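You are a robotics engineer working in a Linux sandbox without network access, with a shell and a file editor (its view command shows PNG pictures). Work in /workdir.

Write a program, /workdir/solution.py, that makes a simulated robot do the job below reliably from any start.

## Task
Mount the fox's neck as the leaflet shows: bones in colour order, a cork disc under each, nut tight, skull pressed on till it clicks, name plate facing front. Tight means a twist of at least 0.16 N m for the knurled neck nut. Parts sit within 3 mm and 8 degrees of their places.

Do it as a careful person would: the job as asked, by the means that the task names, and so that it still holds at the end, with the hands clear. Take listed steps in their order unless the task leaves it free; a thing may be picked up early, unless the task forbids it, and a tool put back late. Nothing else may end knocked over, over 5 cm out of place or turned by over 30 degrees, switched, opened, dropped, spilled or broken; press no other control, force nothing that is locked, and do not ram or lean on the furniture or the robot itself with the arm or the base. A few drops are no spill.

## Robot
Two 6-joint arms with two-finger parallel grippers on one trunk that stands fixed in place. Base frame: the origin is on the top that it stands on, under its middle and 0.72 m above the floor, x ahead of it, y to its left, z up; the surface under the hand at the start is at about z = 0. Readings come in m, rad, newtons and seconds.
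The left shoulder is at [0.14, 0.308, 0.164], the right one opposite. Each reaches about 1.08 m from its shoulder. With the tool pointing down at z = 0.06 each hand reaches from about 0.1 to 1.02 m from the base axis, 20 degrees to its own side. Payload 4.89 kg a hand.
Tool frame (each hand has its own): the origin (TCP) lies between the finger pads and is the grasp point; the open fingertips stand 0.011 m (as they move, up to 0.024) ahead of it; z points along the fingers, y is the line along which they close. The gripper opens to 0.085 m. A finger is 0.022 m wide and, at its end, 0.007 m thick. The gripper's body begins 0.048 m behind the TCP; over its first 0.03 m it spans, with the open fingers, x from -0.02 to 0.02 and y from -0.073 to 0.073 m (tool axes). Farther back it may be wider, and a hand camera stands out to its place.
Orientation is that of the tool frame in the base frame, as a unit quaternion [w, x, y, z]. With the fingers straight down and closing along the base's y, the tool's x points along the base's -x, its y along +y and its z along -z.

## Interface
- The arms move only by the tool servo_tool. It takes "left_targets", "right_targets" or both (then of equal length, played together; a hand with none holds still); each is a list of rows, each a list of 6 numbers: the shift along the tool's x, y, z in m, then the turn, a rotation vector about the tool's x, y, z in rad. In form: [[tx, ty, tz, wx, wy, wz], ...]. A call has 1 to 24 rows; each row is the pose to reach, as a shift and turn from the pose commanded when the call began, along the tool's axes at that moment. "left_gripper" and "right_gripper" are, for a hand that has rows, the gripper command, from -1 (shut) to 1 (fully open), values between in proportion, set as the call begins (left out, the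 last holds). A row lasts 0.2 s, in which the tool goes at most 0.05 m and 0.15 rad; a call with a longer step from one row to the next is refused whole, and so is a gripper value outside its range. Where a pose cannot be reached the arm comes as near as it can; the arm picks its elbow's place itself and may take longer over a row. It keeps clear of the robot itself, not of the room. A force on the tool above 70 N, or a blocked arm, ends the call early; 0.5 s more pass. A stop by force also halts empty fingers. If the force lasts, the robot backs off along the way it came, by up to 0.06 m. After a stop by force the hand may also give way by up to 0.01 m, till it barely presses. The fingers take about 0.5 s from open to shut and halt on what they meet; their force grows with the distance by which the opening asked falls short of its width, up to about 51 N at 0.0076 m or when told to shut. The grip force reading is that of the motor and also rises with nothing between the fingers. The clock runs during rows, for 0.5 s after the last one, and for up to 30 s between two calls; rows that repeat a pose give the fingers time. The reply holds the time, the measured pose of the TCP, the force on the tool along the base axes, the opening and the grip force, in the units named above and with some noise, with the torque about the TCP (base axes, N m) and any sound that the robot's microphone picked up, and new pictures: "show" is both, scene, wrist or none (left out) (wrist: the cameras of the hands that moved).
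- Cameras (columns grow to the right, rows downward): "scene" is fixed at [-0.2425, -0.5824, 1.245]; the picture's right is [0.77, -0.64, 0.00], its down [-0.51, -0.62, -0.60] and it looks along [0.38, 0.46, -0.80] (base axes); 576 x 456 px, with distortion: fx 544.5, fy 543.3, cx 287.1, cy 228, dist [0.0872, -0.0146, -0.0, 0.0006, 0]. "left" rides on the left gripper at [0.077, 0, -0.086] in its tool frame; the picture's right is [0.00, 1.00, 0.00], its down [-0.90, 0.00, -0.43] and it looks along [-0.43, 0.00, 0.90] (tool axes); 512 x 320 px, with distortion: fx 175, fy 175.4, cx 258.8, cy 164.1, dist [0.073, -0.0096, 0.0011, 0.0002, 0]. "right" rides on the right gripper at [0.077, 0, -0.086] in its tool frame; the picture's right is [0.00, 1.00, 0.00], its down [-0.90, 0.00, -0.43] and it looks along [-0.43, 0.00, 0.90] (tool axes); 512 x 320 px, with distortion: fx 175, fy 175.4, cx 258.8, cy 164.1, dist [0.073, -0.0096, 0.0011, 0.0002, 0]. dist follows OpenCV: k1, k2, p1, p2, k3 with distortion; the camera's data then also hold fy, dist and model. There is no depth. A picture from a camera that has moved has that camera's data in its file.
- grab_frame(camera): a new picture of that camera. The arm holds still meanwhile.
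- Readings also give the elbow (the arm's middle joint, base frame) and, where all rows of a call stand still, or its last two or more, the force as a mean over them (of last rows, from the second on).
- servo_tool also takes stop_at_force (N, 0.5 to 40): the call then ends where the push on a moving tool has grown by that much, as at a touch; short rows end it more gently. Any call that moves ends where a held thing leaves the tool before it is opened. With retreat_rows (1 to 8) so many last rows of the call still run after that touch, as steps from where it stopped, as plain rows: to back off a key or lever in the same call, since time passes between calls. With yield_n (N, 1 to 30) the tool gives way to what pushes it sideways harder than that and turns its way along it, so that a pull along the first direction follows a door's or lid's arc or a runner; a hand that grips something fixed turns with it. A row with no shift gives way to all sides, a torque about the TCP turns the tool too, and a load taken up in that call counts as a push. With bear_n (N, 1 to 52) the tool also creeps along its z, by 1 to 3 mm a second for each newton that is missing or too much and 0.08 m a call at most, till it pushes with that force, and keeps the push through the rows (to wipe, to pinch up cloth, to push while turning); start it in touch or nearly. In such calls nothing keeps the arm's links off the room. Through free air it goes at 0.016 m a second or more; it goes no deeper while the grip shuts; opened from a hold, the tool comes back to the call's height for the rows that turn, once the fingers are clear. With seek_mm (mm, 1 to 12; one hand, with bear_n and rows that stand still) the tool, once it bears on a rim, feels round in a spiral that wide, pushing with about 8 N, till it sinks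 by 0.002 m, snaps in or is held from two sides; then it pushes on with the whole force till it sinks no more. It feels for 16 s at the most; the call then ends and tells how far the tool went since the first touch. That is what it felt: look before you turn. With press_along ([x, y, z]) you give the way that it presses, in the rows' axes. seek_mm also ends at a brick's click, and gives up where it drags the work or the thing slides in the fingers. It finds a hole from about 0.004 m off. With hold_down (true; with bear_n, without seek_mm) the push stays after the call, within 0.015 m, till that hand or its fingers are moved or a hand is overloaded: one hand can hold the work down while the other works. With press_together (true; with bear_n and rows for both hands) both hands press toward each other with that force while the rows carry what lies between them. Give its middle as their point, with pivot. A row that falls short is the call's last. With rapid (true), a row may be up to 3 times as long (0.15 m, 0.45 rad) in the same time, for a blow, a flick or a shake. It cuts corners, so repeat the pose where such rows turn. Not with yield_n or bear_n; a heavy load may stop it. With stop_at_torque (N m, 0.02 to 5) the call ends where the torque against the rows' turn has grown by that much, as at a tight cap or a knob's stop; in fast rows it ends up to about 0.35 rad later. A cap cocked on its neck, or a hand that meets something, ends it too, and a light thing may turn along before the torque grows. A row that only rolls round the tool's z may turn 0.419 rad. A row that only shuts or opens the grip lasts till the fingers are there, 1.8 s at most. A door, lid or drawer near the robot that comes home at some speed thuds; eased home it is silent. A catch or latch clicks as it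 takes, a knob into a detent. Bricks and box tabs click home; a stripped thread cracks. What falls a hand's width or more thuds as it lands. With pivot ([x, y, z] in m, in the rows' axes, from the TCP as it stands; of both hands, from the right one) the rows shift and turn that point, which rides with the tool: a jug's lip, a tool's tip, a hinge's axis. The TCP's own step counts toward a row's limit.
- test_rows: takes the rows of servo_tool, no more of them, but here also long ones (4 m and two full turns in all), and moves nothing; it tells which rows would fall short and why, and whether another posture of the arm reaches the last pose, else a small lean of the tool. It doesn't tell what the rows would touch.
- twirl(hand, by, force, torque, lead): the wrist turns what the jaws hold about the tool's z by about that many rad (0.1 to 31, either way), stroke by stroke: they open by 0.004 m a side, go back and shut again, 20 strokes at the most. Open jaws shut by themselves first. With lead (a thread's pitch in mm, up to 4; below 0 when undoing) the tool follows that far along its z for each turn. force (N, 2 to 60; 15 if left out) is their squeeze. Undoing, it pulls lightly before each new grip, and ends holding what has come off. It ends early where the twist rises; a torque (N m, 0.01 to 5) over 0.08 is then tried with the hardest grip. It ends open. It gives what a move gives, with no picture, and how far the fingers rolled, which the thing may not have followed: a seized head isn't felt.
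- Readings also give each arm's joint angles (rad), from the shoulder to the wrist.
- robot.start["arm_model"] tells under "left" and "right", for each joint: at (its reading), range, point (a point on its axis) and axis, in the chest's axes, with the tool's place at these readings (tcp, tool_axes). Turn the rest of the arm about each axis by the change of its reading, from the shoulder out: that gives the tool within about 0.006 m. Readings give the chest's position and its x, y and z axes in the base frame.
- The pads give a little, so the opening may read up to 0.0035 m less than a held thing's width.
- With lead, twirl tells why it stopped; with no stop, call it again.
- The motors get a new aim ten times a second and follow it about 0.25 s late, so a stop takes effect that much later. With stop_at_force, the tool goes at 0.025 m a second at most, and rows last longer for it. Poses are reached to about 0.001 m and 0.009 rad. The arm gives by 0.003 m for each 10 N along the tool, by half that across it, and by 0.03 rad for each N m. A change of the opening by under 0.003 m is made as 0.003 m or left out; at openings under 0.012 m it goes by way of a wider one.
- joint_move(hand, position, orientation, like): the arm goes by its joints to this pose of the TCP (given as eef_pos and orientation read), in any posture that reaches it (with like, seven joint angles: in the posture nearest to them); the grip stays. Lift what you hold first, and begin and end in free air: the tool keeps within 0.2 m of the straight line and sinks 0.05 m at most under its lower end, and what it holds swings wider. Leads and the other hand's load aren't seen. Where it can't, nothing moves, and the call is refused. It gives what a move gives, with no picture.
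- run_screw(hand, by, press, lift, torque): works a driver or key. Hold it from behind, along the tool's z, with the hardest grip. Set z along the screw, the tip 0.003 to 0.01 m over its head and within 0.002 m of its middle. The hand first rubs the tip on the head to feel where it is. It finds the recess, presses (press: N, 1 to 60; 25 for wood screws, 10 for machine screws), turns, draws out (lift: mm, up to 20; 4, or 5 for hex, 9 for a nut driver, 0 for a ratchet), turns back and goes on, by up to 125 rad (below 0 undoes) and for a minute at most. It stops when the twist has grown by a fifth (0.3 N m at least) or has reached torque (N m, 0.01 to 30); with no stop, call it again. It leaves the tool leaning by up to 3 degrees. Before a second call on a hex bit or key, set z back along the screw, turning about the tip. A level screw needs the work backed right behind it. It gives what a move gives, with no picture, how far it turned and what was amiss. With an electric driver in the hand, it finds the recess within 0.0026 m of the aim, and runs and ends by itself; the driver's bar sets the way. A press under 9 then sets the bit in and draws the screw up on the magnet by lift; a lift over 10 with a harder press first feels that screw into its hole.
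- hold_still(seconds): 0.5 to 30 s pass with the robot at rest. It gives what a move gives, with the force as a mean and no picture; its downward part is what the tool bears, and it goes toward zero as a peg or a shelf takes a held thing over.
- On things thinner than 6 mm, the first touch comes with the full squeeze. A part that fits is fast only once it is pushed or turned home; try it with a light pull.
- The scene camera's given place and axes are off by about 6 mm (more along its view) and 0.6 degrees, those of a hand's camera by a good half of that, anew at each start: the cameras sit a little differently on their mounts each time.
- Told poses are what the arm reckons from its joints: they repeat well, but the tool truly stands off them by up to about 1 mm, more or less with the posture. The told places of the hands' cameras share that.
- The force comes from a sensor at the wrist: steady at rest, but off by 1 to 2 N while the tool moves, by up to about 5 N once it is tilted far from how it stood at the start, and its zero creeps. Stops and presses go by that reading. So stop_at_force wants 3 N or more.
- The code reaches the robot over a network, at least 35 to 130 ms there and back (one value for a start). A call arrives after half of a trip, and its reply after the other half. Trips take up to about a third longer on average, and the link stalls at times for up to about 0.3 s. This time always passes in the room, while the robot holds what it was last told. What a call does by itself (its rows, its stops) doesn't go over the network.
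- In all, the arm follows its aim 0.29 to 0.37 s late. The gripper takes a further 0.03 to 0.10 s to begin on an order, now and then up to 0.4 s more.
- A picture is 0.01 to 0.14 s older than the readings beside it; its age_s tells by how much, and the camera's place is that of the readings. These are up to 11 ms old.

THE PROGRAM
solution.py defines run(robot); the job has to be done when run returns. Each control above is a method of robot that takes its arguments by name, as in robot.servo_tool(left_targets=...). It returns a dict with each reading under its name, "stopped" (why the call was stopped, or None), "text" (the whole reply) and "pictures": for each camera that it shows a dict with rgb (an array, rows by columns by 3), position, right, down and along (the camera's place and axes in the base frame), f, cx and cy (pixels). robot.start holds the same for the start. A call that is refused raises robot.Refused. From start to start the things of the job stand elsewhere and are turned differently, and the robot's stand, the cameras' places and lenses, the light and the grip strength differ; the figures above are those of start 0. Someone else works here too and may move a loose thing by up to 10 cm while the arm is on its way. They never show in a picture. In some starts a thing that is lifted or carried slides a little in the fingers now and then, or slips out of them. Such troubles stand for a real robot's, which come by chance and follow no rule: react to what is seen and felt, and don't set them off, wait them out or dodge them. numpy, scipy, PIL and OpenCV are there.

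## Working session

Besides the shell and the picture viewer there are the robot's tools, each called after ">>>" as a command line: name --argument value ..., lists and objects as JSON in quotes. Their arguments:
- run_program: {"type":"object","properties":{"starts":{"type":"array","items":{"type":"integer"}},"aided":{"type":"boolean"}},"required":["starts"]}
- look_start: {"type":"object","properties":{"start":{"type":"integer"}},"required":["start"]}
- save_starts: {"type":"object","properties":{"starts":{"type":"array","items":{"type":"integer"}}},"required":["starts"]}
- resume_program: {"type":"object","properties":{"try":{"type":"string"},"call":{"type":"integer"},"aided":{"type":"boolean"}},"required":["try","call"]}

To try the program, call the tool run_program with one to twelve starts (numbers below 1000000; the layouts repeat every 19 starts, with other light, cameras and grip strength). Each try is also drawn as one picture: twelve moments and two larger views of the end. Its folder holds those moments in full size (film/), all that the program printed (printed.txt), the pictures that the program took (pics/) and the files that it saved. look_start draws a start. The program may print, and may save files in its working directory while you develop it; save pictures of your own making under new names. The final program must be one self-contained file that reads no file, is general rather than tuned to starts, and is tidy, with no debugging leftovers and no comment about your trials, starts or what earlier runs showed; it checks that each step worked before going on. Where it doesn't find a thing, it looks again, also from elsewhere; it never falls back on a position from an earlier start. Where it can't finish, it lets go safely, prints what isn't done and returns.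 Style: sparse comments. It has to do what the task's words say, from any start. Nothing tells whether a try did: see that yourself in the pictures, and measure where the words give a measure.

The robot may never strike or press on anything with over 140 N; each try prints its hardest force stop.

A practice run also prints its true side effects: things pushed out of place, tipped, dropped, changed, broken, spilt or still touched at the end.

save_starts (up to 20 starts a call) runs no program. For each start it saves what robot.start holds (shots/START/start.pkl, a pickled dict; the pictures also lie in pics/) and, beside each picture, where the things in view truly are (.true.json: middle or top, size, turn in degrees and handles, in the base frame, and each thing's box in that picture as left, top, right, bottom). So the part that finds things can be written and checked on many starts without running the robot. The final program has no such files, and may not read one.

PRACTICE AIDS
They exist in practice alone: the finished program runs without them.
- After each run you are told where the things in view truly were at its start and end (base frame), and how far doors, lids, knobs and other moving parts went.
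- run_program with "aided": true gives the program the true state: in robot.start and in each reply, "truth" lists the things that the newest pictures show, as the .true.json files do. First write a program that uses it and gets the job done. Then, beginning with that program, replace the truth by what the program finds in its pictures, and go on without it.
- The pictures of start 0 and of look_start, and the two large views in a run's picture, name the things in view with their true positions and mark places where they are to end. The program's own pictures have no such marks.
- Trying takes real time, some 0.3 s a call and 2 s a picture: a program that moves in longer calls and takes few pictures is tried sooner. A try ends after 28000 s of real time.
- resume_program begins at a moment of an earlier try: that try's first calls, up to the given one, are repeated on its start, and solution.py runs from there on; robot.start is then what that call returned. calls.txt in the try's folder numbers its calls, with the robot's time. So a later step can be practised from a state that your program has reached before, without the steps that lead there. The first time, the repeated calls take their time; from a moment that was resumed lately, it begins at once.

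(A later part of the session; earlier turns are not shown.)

View /workdir/v/scenes0.png

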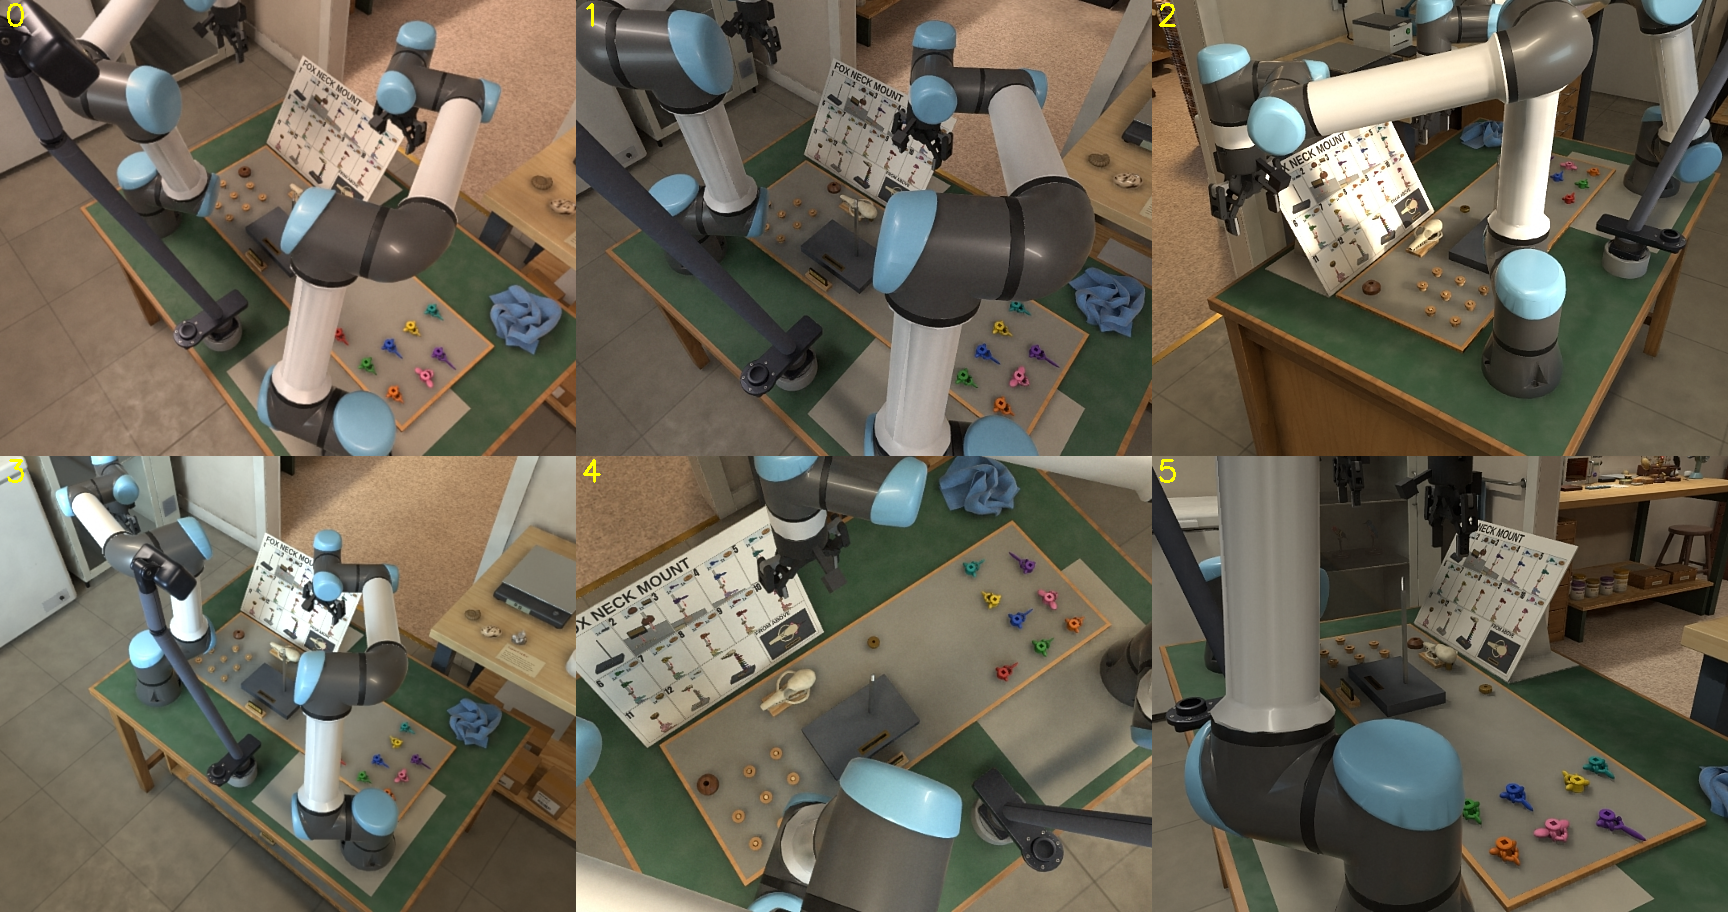

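View /workdir/v/scenes1.png

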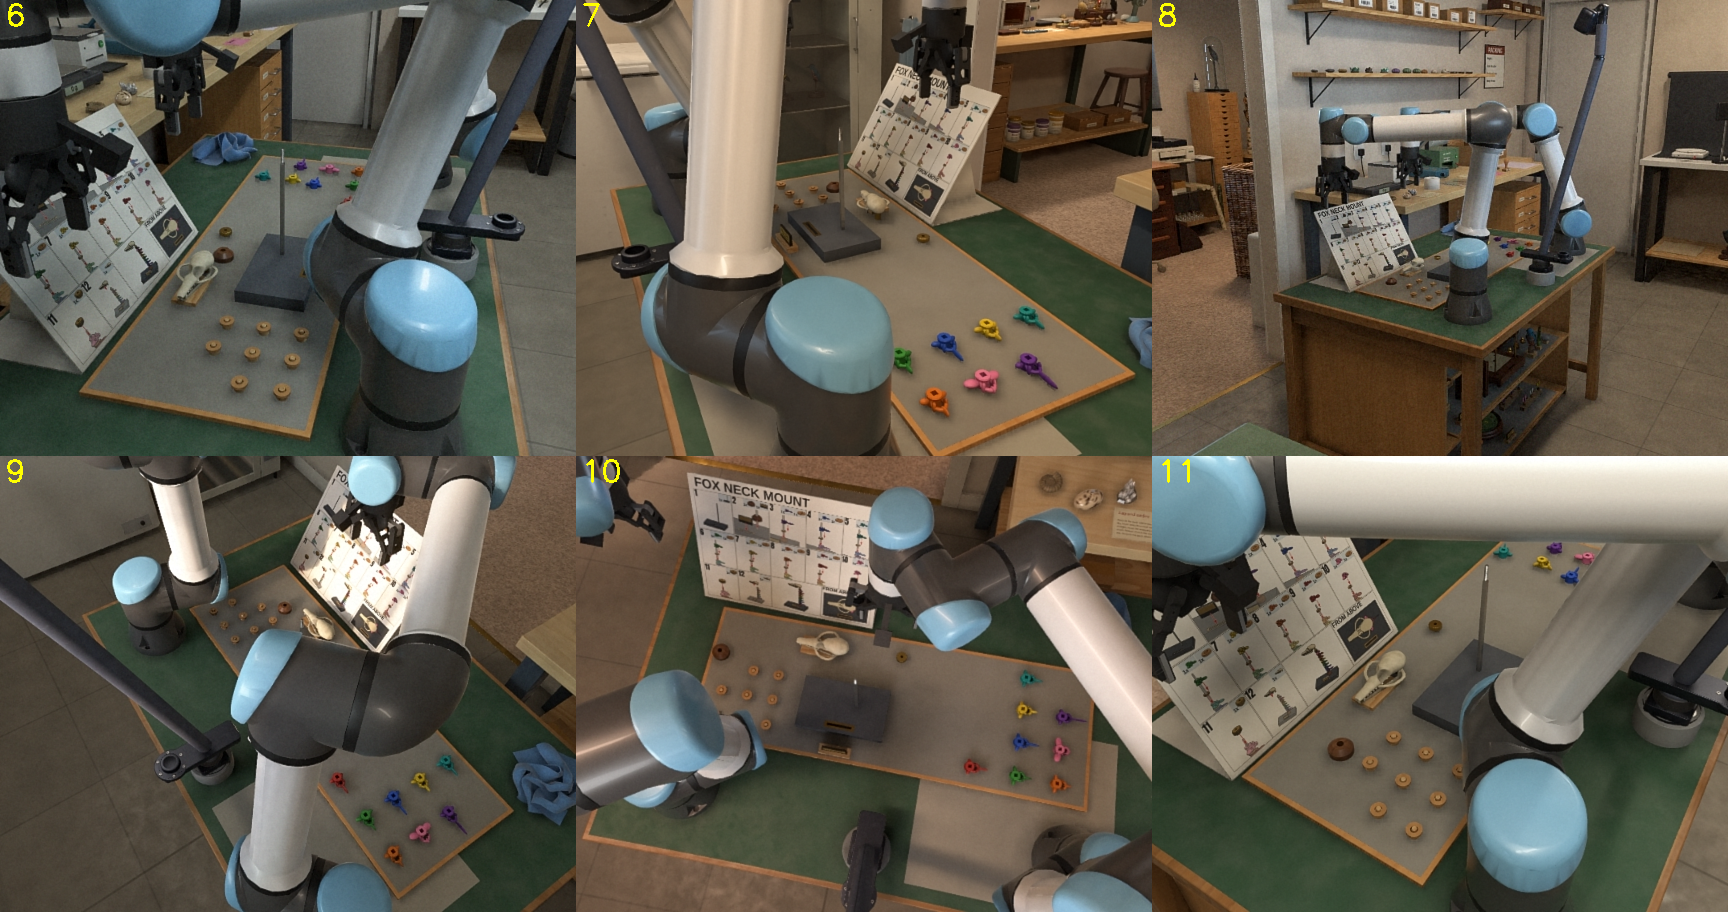

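View /workdir/v/scenes2.png

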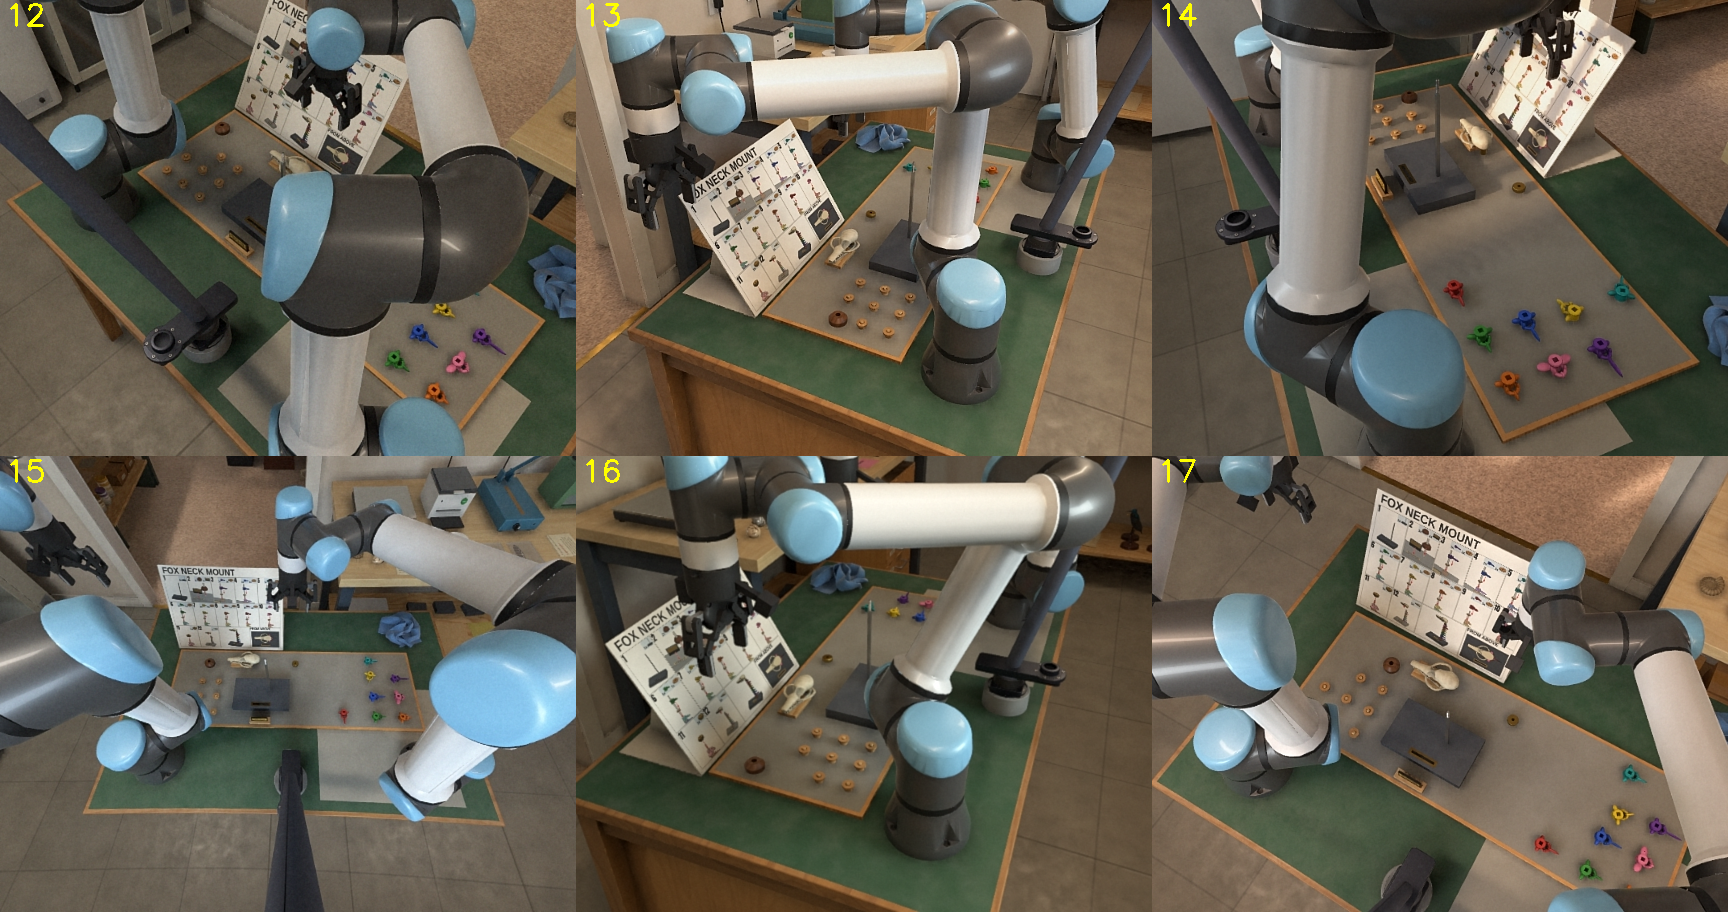

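```bash
cd /workdir; python3 -c "
import json,pickle
for s in range(19):
    T={}
    for c in ['scene','left','right']:
        t=json.load(open(f'shots/{s}/pics/000_{c}.true.json'))['things']
    d=pickle.load(open(f'shots/{s}/start.pkl','rb'))
    print(s, d['chest position'], d['pictures']['left']['rgb'].shape, d['pictures']['left']['f'],d['pictures']['right']['f'],d['pictures']['left']['dist'])
    print('   ', '; '.join('%s %.3f %.3f %.3f y%.0f'%(x['name'].split()[0],*x['centre'],x['yaw']) for x in t if x['name']!='cork disc'))
    print('   ', [(x['centre'][0],x['centre'][1]) for x in t if x['name']=='cork disc'])
"
```

```text
0 [-0.0001, 0.0, 0.164] (320, 512, 3) 175.0 175.0 [ 0.073  -0.0096  0.0011  0.0002  0.    ]
    slate 0.290 0.110 0.126 y-90; wooden 0.363 0.394 0.018 y-58; purple 0.367 -0.401 0.018 y-90; blue 0.291 -0.308 0.018 y-90; teal 0.443 -0.305 0.018 y-90; green 0.215 -0.303 0.018 y-90; yellow 0.367 -0.302 0.018 y-90; orange 0.215 -0.389 0.018 y-90; red 0.215 -0.206 0.018 y-90
    [(0.22, 0.275), (0.22, 0.335), (0.28, 0.275), (0.28, 0.335), (0.28, 0.395), (0.34, 0.275), (0.34, 0.335)]
1 [0.0002, 0.0, 0.1639] (320, 512, 3) 175.0 175.0 [ 0.073  -0.0096  0.0011  0.0002  0.    ]
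    slate 0.290 0.110 0.126 y-90; wooden 0.454 0.299 0.018 y-108; purple 0.367 -0.401 0.018 y-90; blue 0.291 -0.308 0.018 y-90; teal 0.443 -0.305 0.018 y-90; green 0.215 -0.303 0.018 y-90; yellow 0.367 -0.302 0.018 y-90; orange 0.215 -0.389 0.018 y-90; pink 0.291 -0.386 0.018 y-90; fox 0.192 0.110 0.029 y-90
    [(0.22, 0.275), (0.22, 0.335), (0.28, 0.275), (0.28, 0.335), (0.34, 0.275), (0.34, 0.335)]
2 [-0.0, -0.0001, 0.164] (320, 512, 3) 175.0 175.0 [ 0.073  -0.0096  0.0011  0.0002  0.    ]
    slate 0.290 0.110 0.126 y-90; wooden 0.433 0.396 0.018 y-109; blue 0.291 -0.308 0.018 y-90; teal 0.443 -0.305 0.018 y-90; green 0.215 -0.303 0.018 y-90; yellow 0.367 -0.302 0.018 y-90; orange 0.215 -0.389 0.018 y-90; red 0.215 -0.206 0.018 y-90
    [(0.22, 0.275), (0.22, 0.335), (0.22, 0.395), (0.28, 0.275), (0.28, 0.335), (0.28, 0.395), (0.34, 0.275), (0.34, 0.335)]
3 [-0.0001, -0.0, 0.164] (320, 512, 3) 175.0 175.0 [ 0.073  -0.0096  0.0011  0.0002  0.    ]
    slate 0.290 0.110 0.126 y-90; wooden 0.399 0.375 0.018 y3; purple 0.367 -0.401 0.018 y-90; blue 0.291 -0.308 0.018 y-90; teal 0.443 -0.305 0.018 y-90; green 0.215 -0.303 0.018 y-90; yellow 0.380 -0.296 0.018 y76; orange 0.215 -0.389 0.018 y-90
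    [(0.22, 0.275), (0.22, 0.335), (0.22, 0.395), (0.28, 0.275), (0.28, 0.335), (0.28, 0.395), (0.34, 0.275), (0.34, 0.335)]
4 [0.0, -0.0001, 0.164] (320, 512, 3) 175.0 175.0 [ 0.073  -0.0096  0.0011  0.0002  0.    ]
    slate 0.290 0.110 0.126 y-90; wooden 0.366 0.412 0.018 y-31; purple 0.395 -0.391 0.018 y12; blue 0.291 -0.308 0.018 y-90; teal 0.443 -0.305 0.018 y-90; green 0.215 -0.303 0.018 y-90; yellow 0.365 -0.279 0.018 y14; orange 0.215 -0.389 0.018 y-90; red 0.215 -0.206 0.018 y-90
    [(0.22, 0.335), (0.22, 0.395), (0.28, 0.275), (0.28, 0.335), (0.28, 0.395), (0.34, 0.275), (0.34, 0.335)]
5 [-0.0, 0.0001, 0.1639] (320, 512, 3) 175.0 175.0 [ 0.073  -0.0096  0.0011  0.0002  0.    ]
    slate 0.290 0.110 0.126 y-90; wooden 0.430 0.299 0.018 y-73; purple 0.372 -0.417 0.018 y-76; blue 0.291 -0.308 0.018 y-90; teal 0.443 -0.305 0.018 y-90; green 0.215 -0.303 0.018 y-90; yellow 0.385 -0.305 0.018 y86; orange 0.215 -0.389 0.018 y-90; red 0.215 -0.206 0.018 y-90
    [(0.22, 0.275), (0.22, 0.335), (0.22, 0.395), (0.28, 0.275), (0.28, 0.335), (0.28, 0.395), (0.34, 0.275)]
6 [0.0, -0.0001, 0.1641] (320, 512, 3) 175.0 175.0 [ 0.073  -0.0096  0.0011  0.0002  0.    ]
    slate 0.290 0.110 0.126 y-90; wooden 0.415 0.084 0.018 y4; purple 0.367 -0.401 0.018 y-90; blue 0.310 -0.293 0.018 y-93; teal 0.443 -0.305 0.018 y-90; green 0.215 -0.303 0.018 y-90; yellow 0.367 -0.302 0.018 y-90; orange 0.215 -0.389 0.018 y-90; red 0.215 -0.206 0.018 y-90
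    [(0.22, 0.275), (0.22, 0.335), (0.22, 0.395), (0.28, 0.275), (0.28, 0.335), (0.28, 0.395), (0.34, 0.275)]
7 [-0.0, 0.0001, 0.1641] (320, 512, 3) 175.0 175.0 [ 0.073  -0.0096  0.0011  0.0002  0.    ]
    slate 0.290 0.110 0.126 y-90; wooden 0.393 0.328 0.018 y103; purple 0.367 -0.401 0.018 y-90; blue 0.291 -0.308 0.018 y-90; teal 0.443 -0.305 0.018 y-90; green 0.215 -0.303 0.018 y-90; yellow 0.367 -0.302 0.018 y-90; orange 0.215 -0.389 0.018 y-90
    [(0.22, 0.275), (0.22, 0.335), (0.22, 0.395), (0.28, 0.275), (0.28, 0.335), (0.28, 0.395), (0.34, 0.275), (0.34, 0.335)]
8 [0.0001, -0.0, 0.164] (320, 512, 3) 175.0 175.0 [ 0.073  -0.0096  0.0011  0.0002  0.    ]
    slate 0.290 0.110 0.126 y-90; wooden 0.425 0.326 0.018 y5; purple 0.367 -0.401 0.018 y-90; blue 0.291 -0.308 0.018 y-90; teal 0.443 -0.305 0.018 y-90; green 0.215 -0.303 0.018 y-90; yellow 0.376 -0.292 0.018 y135; orange 0.215 -0.389 0.018 y-90; red 0.215 -0.206 0.018 y-90; pink 0.291 -0.386 0.018 y-90; knurled 0.440 0.000 0.016 y-90; vixen 0.430 0.187 0.035 y-90; fox 0.595 0.250 0.133 y-90; fox 0.330 0.000 0.013 y-90
    [(0.34, 0.275), (0.34, 0.335)]
9 [0.0, 0.0, 0.1639] (320, 512, 3) 175.0 175.0 [ 0.073  -0.0096  0.0011  0.0002  0.    ]
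    slate 0.290 0.110 0.126 y-90; wooden 0.395 0.298 0.018 y-26; purple 0.367 -0.401 0.018 y-90; blue 0.291 -0.308 0.018 y-90; teal 0.443 -0.305 0.018 y-90; green 0.215 -0.303 0.018 y-90; yellow 0.367 -0.302 0.018 y-90; orange 0.215 -0.389 0.018 y-90; red 0.215 -0.206 0.018 y-90
    [(0.22, 0.275), (0.22, 0.335), (0.22, 0.395), (0.28, 0.275), (0.28, 0.335), (0.28, 0.395), (0.34, 0.275)]
10 [0.0, -0.0001, 0.1641] (320, 512, 3) 175.0 175.0 [ 0.073  -0.0096  0.0011  0.0002  0.    ]
    slate 0.290 0.110 0.126 y-90; wooden 0.372 0.423 0.018 y65; purple 0.367 -0.401 0.018 y-90; blue 0.291 -0.308 0.018 y-90; teal 0.443 -0.305 0.018 y-90; green 0.215 -0.303 0.018 y-90; yellow 0.367 -0.302 0.018 y-90; orange 0.215 -0.389 0.018 y-90; red 0.215 -0.206 0.018 y-90
    [(0.22, 0.275), (0.22, 0.335), (0.22, 0.395), (0.28, 0.275), (0.28, 0.335), (0.28, 0.395), (0.34, 0.275)]
11 [0.0001, -0.0002, 0.1639] (320, 512, 3) 175.0 175.0 [ 0.073  -0.0096  0.0011  0.0002  0.    ]
    slate 0.290 0.110 0.126 y-90; wooden 0.397 0.334 0.018 y73; purple 0.367 -0.401 0.018 y-90; blue 0.291 -0.308 0.018 y-90; teal 0.460 -0.314 0.018 y-70; yellow 0.357 -0.307 0.018 y157; pink 0.291 -0.386 0.018 y-90; knurled 0.440 0.000 0.016 y-90
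    [(0.22, 0.275), (0.22, 0.335), (0.22, 0.395), (0.28, 0.275), (0.28, 0.335), (0.28, 0.395), (0.34, 0.275), (0.34, 0.335)]
12 [0.0, -0.0, 0.1639] (320, 512, 3) 175.0 175.0 [ 0.073  -0.0096  0.0011  0.0002  0.    ]
    slate 0.290 0.110 0.126 y-90; wooden 0.413 0.412 0.018 y-28; purple 0.367 -0.401 0.018 y-90; blue 0.291 -0.308 0.018 y-90; teal 0.443 -0.305 0.018 y-90; green 0.215 -0.303 0.018 y-90; yellow 0.367 -0.302 0.018 y-90; orange 0.215 -0.389 0.018 y-90; red 0.215 -0.206 0.018 y-90
    [(0.22, 0.275), (0.22, 0.335), (0.22, 0.395), (0.28, 0.275), (0.28, 0.335), (0.28, 0.395), (0.34, 0.275)]
13 [0.0001, -0.0, 0.164] (320, 512, 3) 175.0 175.0 [ 0.073  -0.0096  0.0011  0.0002  0.    ]
    slate 0.290 0.110 0.126 y-90; wooden 0.333 0.400 0.018 y-108; purple 0.367 -0.401 0.018 y-90; blue 0.291 -0.308 0.018 y-90; teal 0.443 -0.305 0.018 y-90; green 0.215 -0.303 0.018 y-90; yellow 0.373 -0.312 0.018 y-10; orange 0.215 -0.389 0.018 y-90; red 0.215 -0.206 0.018 y-90
    [(0.22, 0.275), (0.22, 0.335), (0.22, 0.395), (0.28, 0.275), (0.28, 0.335), (0.28, 0.395), (0.34, 0.275)]
14 [0.0001, -0.0001, 0.1639] (320, 512, 3) 175.0 175.0 [ 0.073  -0.0096  0.0011  0.0002  0.    ]
    slate 0.290 0.110 0.126 y-90; wooden 0.366 0.418 0.018 y175; purple 0.367 -0.401 0.018 y-90; blue 0.291 -0.308 0.018 y-90; teal 0.468 -0.294 0.018 y53; green 0.215 -0.303 0.018 y-90; yellow 0.363 -0.298 0.018 y107; orange 0.215 -0.389 0.018 y-90; red 0.215 -0.206 0.018 y-90; pink 0.291 -0.386 0.018 y-90
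    [(0.22, 0.275), (0.28, 0.275), (0.28, 0.335), (0.28, 0.395), (0.34, 0.275), (0.34, 0.335)]
15 [0.0001, -0.0001, 0.1641] (320, 512, 3) 175.0 175.0 [ 0.073  -0.0096  0.0011  0.0002  0.    ]
    slate 0.290 0.110 0.126 y-90; wooden 0.424 0.323 0.018 y-112; purple 0.367 -0.401 0.018 y-90; blue 0.291 -0.308 0.018 y-90; teal 0.443 -0.305 0.018 y-90; green 0.215 -0.303 0.018 y-90; yellow 0.370 -0.290 0.018 y165; orange 0.215 -0.389 0.018 y-90; red 0.210 -0.182 0.018 y-179; pink 0.291 -0.386 0.018 y-90
    [(0.22, 0.275), (0.28, 0.275), (0.28, 0.335), (0.28, 0.395), (0.34, 0.275), (0.34, 0.335)]
16 [0.0002, -0.0, 0.1638] (320, 512, 3) 175.0 175.0 [ 0.073  -0.0096  0.0011  0.0002  0.    ]
    slate 0.290 0.110 0.126 y-90; wooden 0.412 0.407 0.018 y-119; purple 0.367 -0.401 0.018 y-90; blue 0.291 -0.308 0.018 y-90; teal 0.443 -0.305 0.018 y-90; green 0.215 -0.303 0.018 y-90; yellow 0.367 -0.302 0.018 y-90; orange 0.215 -0.389 0.018 y-90; red 0.215 -0.206 0.018 y-90
    [(0.22, 0.275), (0.22, 0.335), (0.22, 0.395), (0.28, 0.275), (0.28, 0.335), (0.28, 0.395), (0.34, 0.275)]
17 [-0.0, 0.0, 0.1639] (320, 512, 3) 175.0 175.0 [ 0.073  -0.0096  0.0011  0.0002  0.    ]
    slate 0.290 0.110 0.126 y-90; wooden 0.406 0.292 0.018 y-78; purple 0.367 -0.401 0.018 y-90; blue 0.291 -0.308 0.018 y-90; teal 0.443 -0.305 0.018 y-90; green 0.215 -0.303 0.018 y-90; yellow 0.356 -0.313 0.018 y-57; red 0.215 -0.206 0.018 y-90; pink 0.291 -0.386 0.018 y-90; fox 0.192 0.110 0.029 y-90
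    [(0.22, 0.275), (0.28, 0.275), (0.28, 0.335), (0.28, 0.395), (0.34, 0.275), (0.34, 0.335)]
18 [0.0002, -0.0001, 0.164] (320, 512, 3) 175.0 175.0 [ 0.073  -0.0096  0.0011  0.0002  0.    ]
    slate 0.290 0.110 0.126 y-90; wooden 0.406 0.305 0.018 y-145; purple 0.367 -0.401 0.018 y-90; blue 0.291 -0.308 0.018 y-90; teal 0.443 -0.305 0.018 y-90; green 0.215 -0.303 0.018 y-90; yellow 0.367 -0.302 0.018 y-90; orange 0.215 -0.389 0.018 y-90; red 0.222 -0.180 0.018 y-164
    [(0.22, 0.275), (0.22, 0.335), (0.22, 0.395), (0.28, 0.275), (0.28, 0.335), (0.28, 0.395), (0.34, 0.275)]
```

```bash
cd /workdir; python3 -c "
import json
seen={}
for s in range(19):
    for x in json.load(open(f'shots/{s}/pics/000_scene.true.json'))['things']:
        if x['name'] not in seen:
            seen[x['name']]=1; print(s,x)
"
cat > lib0.py <<'EOF'
import numpy as np, cv2, pickle
from scipy.spatial.transform import Rotation as Rot

def quat_R(q):
    return Rot.from_quat([q[1], q[2], q[3], q[0]]).as_matrix()
def R_quat(R):
    x, y, z, w = Rot.from_matrix(R).as_quat()
    return [w, x, y, z]
DOWN = np.diag([-1., 1., -1.])
def rz(a): return Rot.from_rotvec([0, 0, a]).as_matrix()
def ry(a): return Rot.from_rotvec([0, a, 0]).as_matrix()
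def rx(a): return Rot.from_rotvec([a, 0, 0]).as_matrix()
def down(yaw=0., pitch=0.): return rz(yaw) @ ry(pitch) @ DOWN

class Bot:
    def __init__(s, robot):
        s.r = robot; s.last = robot.start; s.n = 0
    def pose(s, h):
        return np.array(s.last[h + '_eef_pos']), quat_R(s.last[h + '_orientation'])
    def move(s, h, p, R=None, grip=None, step=0.04, rstep=0.12, hold=1, **kw):
        p0, R0 = s.pose(h)
        if R is None: R = R0
        d = R0.T @ (np.array(p) - p0); w = Rot.from_matrix(R0.T @ R).as_rotvec()
        n = max(1, int(np.ceil(max(np.linalg.norm(d) / step, np.linalg.norm(w) / rstep))))
        if n + hold > 24:
            f = 0.5
            s.move(h, p0 + f * (np.array(p) - p0), R0 @ Rot.from_rotvec(w * f).as_matrix(), grip, step, rstep, 0)
            return s.move(h, p, R, grip, step, rstep, hold, **kw)
        rows = [list(np.r_[d, w] * min(1, (i + 1) / n)) for i in range(n + hold)]
        a = {h + '_targets': rows}
        if grip is not None: a[h + '_gripper'] = grip
        s.last = s.r.servo_tool(**a, **kw)
        if s.last['stopped']: print('stopped', s.last['stopped'])
        return s.last
    def snap(s, h, name):
        o = s.r.grab_frame(camera=h)
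        pic = o['pictures'][h]
        pickle.dump(dict(pic=pic, last={k: v for k, v in s.last.items() if k != 'pictures'}, truth=o.get('truth')), open(name + '.pkl', 'wb'))
        return pic
EOF
cat > body.py <<'EOF'
def run(robot):
    b = Bot(robot)
    L, R = 'left', 'right'
    b.move(R, [0.40, -0.25, 0.33], down())
    b.move(R, [0.36, -0.28, 0.20], down(0, 0.44)); b.snap(R, 'bones_top')
    print(b.last['text'])
    b.move(R, [0.35, -0.30, 0.08], down(0, 0)); b.snap(R, 'bones_low')
    b.move(R, [0.215, -0.206, 0.06], down(0, 0)); b.snap(R, 'red')
    print(b.last['text'])
    b.move(R, [0.44, -0.1, 0.1], down(0, 0))
    b.move(R, [0.44, 0, 0.05], down(0, 0)); b.snap(R, 'nut')
    b.move(R, [0.33, -0.02, 0.07], down(0, 0)); b.snap(R, 'thing')
    b.move(R, [0.33, -0.1, 0.3], down(0, 0))
    b.move(R, [0.31, 0.07, 0.3], down(0, 0)); b.snap(R, 'rod')
    b.move(R, [0.31, 0.07, 0.27], down(0, 0)); b.snap(R, 'rod2')
    b.move(R, [0.31, -0.2, 0.3], down(0, 0))
    b.move(L, [0.44, 0.35, 0.33], down())
    b.move(L, [0.44, 0.25, 0.25], down(0, -0.6)); b.snap(L, 'leaf')
    print(b.last['text'])
    for i, (y, z) in enumerate([(0.36, 0.2), (0.25, 0.2), (0.14, 0.2), (0.14, 0.1), (0.25, 0.1), (0.36, 0.1)]):
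        b.move(L, [0.52 + (z - 0.1) * 0.35, y, z - 0.01], down(0, -0.5)); b.snap(L, 'leaf%d' % i)
    b.move(L, [0.42, 0.3, 0.15], down())
    b.move(L, [0.43, 0.19, 0.1], down()); b.snap(L, 'skull')
    b.move(L, [0.40, 0.35, 0.1], down())
    b.move(L, [0.30, 0.335, 0.06], down()); b.snap(L, 'discs')
    print(b.last['text'])
    b.move(L, [0.36, 0.39, 0.06], down()); b.snap(L, 'collar')
    b.move(L, [0.25, 0.3, 0.3], down())
    b.move(L, [0.2, 0.11, 0.3], down())
    b.move(L, [0.2, 0.11, 0.1], down()); b.snap(L, 'plate')
    print(b.last['text'])
    b.move(L, [0.2, 0.11, 0.3], down())
EOF
cat lib0.py body.py > solution.py
```

```text
0 {'name': 'slate plinth', 'centre': [0.29, 0.11, 0.126], 'size': [0.2, 0.12, 0.233], 'yaw': -90.0, 'tilt': 0, 'foot_top_z': [0.009, 0.242], 'box': [245, 193, 296, 278]}
0 {'name': 'wooden collar', 'centre': [0.363, 0.394, 0.018], 'size': [0.04, 0.038, 0.018], 'yaw': -58.0, 'tilt': 0, 'foot_top_z': [0.009, 0.027], 'box': [238, 166, 251, 178]}
0 {'name': 'cork disc', 'centre': [0.22, 0.275, 0.02], 'size': [0.024, 0.024, 0.004], 'yaw': -90.0, 'tilt': 0, 'foot_top_z': [0.018, 0.022], 'box': [225, 214, 233, 221]}
0 {'name': 'purple neck bone', 'centre': [0.367, -0.401, 0.018], 'size': [0.066, 0.038, 0.017], 'yaw': -90.0, 'tilt': 0, 'foot_top_z': [0.009, 0.026], 'box': [431, 347, 456, 370]}
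0 {'name': 'blue neck bone', 'centre': [0.291, -0.308, 0.018], 'size': [0.057, 0.042, 0.017], 'yaw': -90.0, 'tilt': 0, 'foot_top_z': [0.009, 0.026], 'box': [381, 338, 403, 359]}
0 {'name': 'teal neck bone', 'centre': [0.443, -0.305, 0.018], 'size': [0.051, 0.044, 0.017], 'yaw': -90.0, 'tilt': 0, 'foot_top_z': [0.009, 0.026], 'box': [424, 304, 443, 321]}
0 {'name': 'green neck bone', 'centre': [0.215, -0.303, 0.018], 'size': [0.047, 0.044, 0.017], 'yaw': -90.0, 'tilt': 0, 'foot_top_z': [0.009, 0.026], 'box': [358, 357, 377, 375]}
0 {'name': 'yellow neck bone', 'centre': [0.367, -0.302, 0.018], 'size': [0.045, 0.042, 0.017], 'yaw': -90.0, 'tilt': 0, 'foot_top_z': [0.009, 0.026], 'box': [403, 321, 420, 337]}
0 {'name': 'orange neck bone', 'centre': [0.215, -0.389, 0.018], 'size': [0.043, 0.04, 0.017], 'yaw': -90.0, 'tilt': 0, 'foot_top_z': [0.009, 0.026], 'box': [386, 385, 404, 404]}
0 {'name': 'red neck bone', 'centre': [0.215, -0.206, 0.018], 'size': [0.052, 0.036, 0.017], 'yaw': -90.0, 'tilt': 0, 'foot_top_z': [0.009, 0.026], 'box': [335, 328, 348, 345]}
1 {'name': 'pink neck bone', 'centre': [0.291, -0.386, 0.018], 'size': [0.036, 0.056, 0.017], 'yaw': -90.0, 'tilt': 0, 'foot_top_z': [0.009, 0.026], 'box': [433, 366, 454, 387]}
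1 {'name': 'fox name plate', 'centre': [0.192, 0.11, 0.029], 'size': [0.056, 0.005, 0.029], 'yaw': -90.0, 'tilt': 0, 'foot_top_z': [0.014, 0.043], 'box': [233, 268, 251, 287]}
8 {'name': 'knurled neck nut', 'centre': [0.44, 0.0, 0.016], 'size': [0.026, 0.025, 0.013], 'yaw': -90.0, 'tilt': 0, 'foot_top_z': [0.009, 0.022], 'box': [282, 255, 289, 260]}
8 {'name': 'vixen skull', 'centre': [0.43, 0.187, 0.035], 'size': [0.125, 0.073, 0.045], 'yaw': -90.0, 'tilt': 0, 'foot_top_z': [0.012, 0.057], 'box': [249, 258, 272, 274]}
8 {'name': 'fox neck leaflet', 'centre': [0.595, 0.25, 0.133], 'size': [0.42, 0.193, 0.265], 'yaw': -90.0, 'tilt': 0, 'foot_top_z': [0.0, 0.265], 'box': [157, 193, 266, 293]}
8 {'name': 'fox neck board', 'centre': [0.33, 0.0, 0.013], 'size': [0.9, 0.32, 0.025], 'yaw': -90.0, 'tilt': 0, 'foot_top_z': [0.0, 0.025], 'box': [202, 235, 389, 311]}
```

>>> run_program --starts '[0]' --aided true

```text
start 0: the program ran to its end; ended at 51 s after 46 calls; force stops 0; side effects: none; picture: runs/002_start0/film.png
truly, at the start (base frame, m): slate plinth middle [0.29, 0.11, 0.126], turned -90.0 degrees; wooden collar middle [0.363, 0.394, 0.018], turned -58.0 degrees; cork disc middle [0.22, 0.275, 0.02], turned -90.0 degrees; purple neck bone middle [0.367, -0.401, 0.018], turned -90.0 degrees; cork disc middle [0.22, 0.335, 0.02], turned -90.0 degrees; blue neck bone middle [0.291, -0.308, 0.018], turned -90.0 degrees; teal neck bone middle [0.443, -0.305, 0.018], turned -90.0 degrees; cork disc middle [0.28, 0.275, 0.02], turned -90.0 degrees; green neck bone middle [0.215, -0.303, 0.018], turned -90.0 degrees; cork disc middle [0.28, 0.335, 0.02], turned -90.0 degrees; yellow neck bone middle [0.367, -0.302, 0.018], turned -90.0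 degrees; cork disc middle [0.28, 0.395, 0.02], turned -90.0 degrees; orange neck bone middle [0.215, -0.389, 0.018], turned -90.0 degrees; cork disc middle [0.34, 0.275, 0.02], turned -90.0 degrees; red neck bone middle [0.215, -0.206, 0.018], turned -90.0 degrees; cork disc middle [0.34, 0.335, 0.02], turned -90.0 degrees
truly, at the end (base frame, m): slate plinth middle [0.29, 0.11, 0.126], turned -90.0 degrees; wooden collar middle [0.363, 0.394, 0.018], turned -58.0 degrees; cork disc middle [0.22, 0.275, 0.02], turned -90.0 degrees; purple neck bone middle [0.367, -0.401, 0.018], turned -90.0 degrees; cork disc middle [0.22, 0.335, 0.02], turned -90.0 degrees; blue neck bone middle [0.291, -0.308, 0.018], turned -90.0 degrees; cork disc middle [0.22, 0.395, 0.02], turned -90.0 degrees; teal neck bone middle [0.443, -0.305, 0.018], turned -90.0 degrees; cork disc middle [0.28, 0.275, 0.02], turned -90.0 degrees; green neck bone middle [0.215, -0.303, 0.018], turned -90.0 degrees; cork disc middle [0.28, 0.335, 0.02], turned -90.0 degrees; yellow neck bone middle [0.367, -0.302, 0.018], turned -90.0 degrees; cork disc middle [0.28, 0.395, 0.02], turned -90.0 degrees; orange neck bone middle [0.215, -0.389, 0.018], turned -90.0 degrees; cork disc middle [0.34, 0.275, 0.02], turned -90.0 degrees; red neck bone middle [0.215, -0.206, 0.018], turned -90.0 degrees
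 0.0], [0.0, 1.0, 0.0], [0.0, 0.0, 1.0]]
time_s: 24.5
left_eef_pos: [0.4401, 0.2508, 0.2498]
left_orientation: [0.294, 0.0, 0.956, 0.002]
left_contact_force: [0.7, 0.2, -0.7]
left_wrist_torque: [-0.05, 0.01, 0.0]
left_gripper_width: 0.0853
left_grip_force: 0.2
left_joint angles: [0.141, -0.429, 0.0, 2.41, 2.574, 1.655, 0.117]
left_elbow: [-0.1159, 0.4379, 0.55]
right_eef_pos: [0.3112, -0.1992, 0.2997]
right_orientation: [0.003, -0.001, 1.0, 0.003]
right_contact_force: [0.4, -0.3, -0.5]
right_wrist_torque: [0.04, 0.06, 0.01]
right_gripper_width: 0.0853
right_grip_force: 0.2
right_joint angles: [0.305, -0.457, 0.0, 2.039, 1.587, 1.567, 0.304]
right_elbow: [-0.1211, -0.4702, 0.5451]
left joints allow a turn about the tool's z of: [3.142, -2.793]
chest position: [-0.0001, 0.0, 0.164]
chest axes: [[1.0, 0.0, 0.0], [0.0, 1.0, 0.0], [0.0, 0.0, 1.0]]
time_s: 40.7
left_eef_pos: [0.3005, 0.3354, 0.0601]
left_orientation: [-0.001, 0.003, 1.0, 0.002]
left_contact_force: [0.3, 0.1, 0.0]
left_wrist_torque: [-0.01, 0.03, -0.01]
left_gripper_width: 0.0853
left_grip_force: 0.1
left_joint angles: [-0.211, -0.468, 0.0, 2.702, 2.232, 1.574, -0.22]
left_elbow: [-0.1259, 0.3732, 0.543]
right_eef_pos: [0.3111, -0.1992, 0.2997]
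right_orientation: [0.003, -0.001, 1.0, 0.003]
right_contact_force: [0.9, 0.1, -0.4]
right_wrist_torque: [-0.02, 0.14, 0.02]
right_gripper_width: 0.0853
right_grip_force: 0.0
right_joint angles: [0.305, -0.457, 0.0, 2.039, 1.587, 1.567, 0.304]
right_elbow: [-0.1211, -0.4702, 0.5451]
left joints allow a turn about the tool's z of: [2.793, -3.142]
chest position: [-0.0001, 0.0, 0.164]
chest axes: [[1.0, 0.0001, 0.0], [-0.0001, 1.0, 0.0], [0.0, 0.0, 1.0]]
time_s: 48.4
left_eef_pos: [0.1997, 0.1098, 0.0998]
left_orientation: [-0.003, -0.001, 1.0, -0.001]
left_contact_force: [0.0, 0.3, 0.5]
left_wrist_torque: [-0.08, 0.01, -0.04]
left_gripper_width: 0.0853
left_grip_force: 0.1
left_joint angles: [0.738, -0.241, 0.0, 2.454, 2.21, 1.566, 0.738]
left_elbow: [-0.0199, 0.4828, 0.577]
right_eef_pos: [0.3112, -0.1993, 0.2997]
right_orientation: [0.003, -0.001, 1.0, 0.003]
right_contact_force: [0.9, -0.2, -0.3]
right_wrist_torque: [0.02, 0.15, 0.02]
right_gripper_width: 0.0853
right_grip_force: 0.1
right_joint angles: [0.305, -0.457, 0.0, 2.039, 1.587, 1.567, 0.304]
right_elbow: [-0.1211, -0.4702, 0.5451]
left joints allow a turn about the tool's z of: [3.665, -2.269]
chest position: [-0.0001, 0.0, 0.164]
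chest axes: [[1.0, 0.0, 0.0], [0.0, 1.0, 0.0], [0.0, 0.0, 1.0]]
```

```bash
cd /workdir; ls runs/002_start0 runs/002_start0/pics; cat runs/002_start0/calls.txt | head -20; grep -v "^left_\|^right_\|^chest" runs/002_start0/printed.txt
cat > show.py <<'EOF'
import sys,pickle,cv2,numpy as np
# show.py out scale rot cols files...
out=sys.argv[1]; sc=float(sys.argv[2]); rot=int(sys.argv[3]); cols=int(sys.argv[4])
ims=[]
for f in sys.argv[5:]:
    if f.endswith('.pkl'):
        d=pickle.load(open(f,'rb')); im=d['pic']['rgb'][:,:,::-1].copy()
    else: im=cv2.imread(f)
    if rot: im=im[::-1,::-1].copy()
    im=cv2.resize(im,None,fx=sc,fy=sc,interpolation=cv2.INTER_CUBIC)
    cv2.putText(im,f.split('/')[-1][:-4],(5,20),0,0.6,(0,255,255),2)
    ims.append(im)
while len(ims)%cols: ims.append(np.zeros_like(ims[0]))
cv2.imwrite('v/'+out+'.png',np.vstack([np.hstack(ims[i:i+cols]) for i in range(0,len(ims),cols)]))
EOF
D=runs/002_start0; python3 show.py leaf 3 1 1 $D/leaf.pkl; python3 show.py leafs 1.8 1 2 $D/leaf0.pkl $D/leaf5.pkl $D/leaf1.pkl $D/leaf4.pkl $D/leaf2.pkl $D/leaf3.pkl
```

```text
runs/002_start0:
bones_low.pkl
bones_top.pkl
calls.txt
collar.pkl
discs.pkl
film
film.png
leaf.pkl
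leaf0.pkl
leaf1.pkl
leaf2.pkl
leaf3.pkl
leaf4.pkl
leaf5.pkl
nut.pkl
pics
plate.pkl
printed.txt
red.pkl
rod.pkl
rod2.pkl
skull.pkl
solution.py
thing.pkl

runs/002_start0/pics:
000_left.json
000_left.png
000_right.json
000_right.png
000_scene.json
000_scene.png
003_right.json
003_right.png
006_right.json
006_right.png
008_right.json
008_right.png
012_right.json
012_right.png
014_right.json
014_right.png
018_right.json
018_right.png
020_right.json
020_right.png
025_left.json
025_left.png
027_left.json
027_left.png
030_left.json
030_left.png
032_left.json
032_left.png
034_left.json
034_left.png
036_left.json
036_left.png
039_left.json
039_left.png
042_left.json
042_left.png
046_left.json
046_left.png
048_left.json
048_left.png
053_left.json
053_left.png
1 2.5 s servo_tool
2 4.1 s servo_tool
3 4.2 s grab_frame
4 5.8 s servo_tool
5 5.8 s grab_frame
6 7.8 s servo_tool
7 7.8 s grab_frame
8 10.1 s servo_tool
9 11.5 s servo_tool
10 11.6 s grab_frame
11 13.0 s servo_tool
12 13.1 s grab_frame
13 15.3 s servo_tool
14 17.2 s servo_tool
15 17.2 s grab_frame
16 18.3 s servo_tool
17 18.3 s grab_frame
18 20.6 s servo_tool
19 22.4 s servo_tool
20 24.5 s servo_tool
time_s: 4.1
right joints allow a turn about the tool's z of: [2.967, -2.967]
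time_s: 7.8
right joints allow a turn about the tool's z of: [2.618, -3.316]
time_s: 24.5
left joints allow a turn about the tool's z of: [3.142, -2.793]
time_s: 40.7
left joints allow a turn about the tool's z of: [2.793, -3.142]
time_s: 48.4
left joints allow a turn about the tool's z of: [3.665, -2.269]
```

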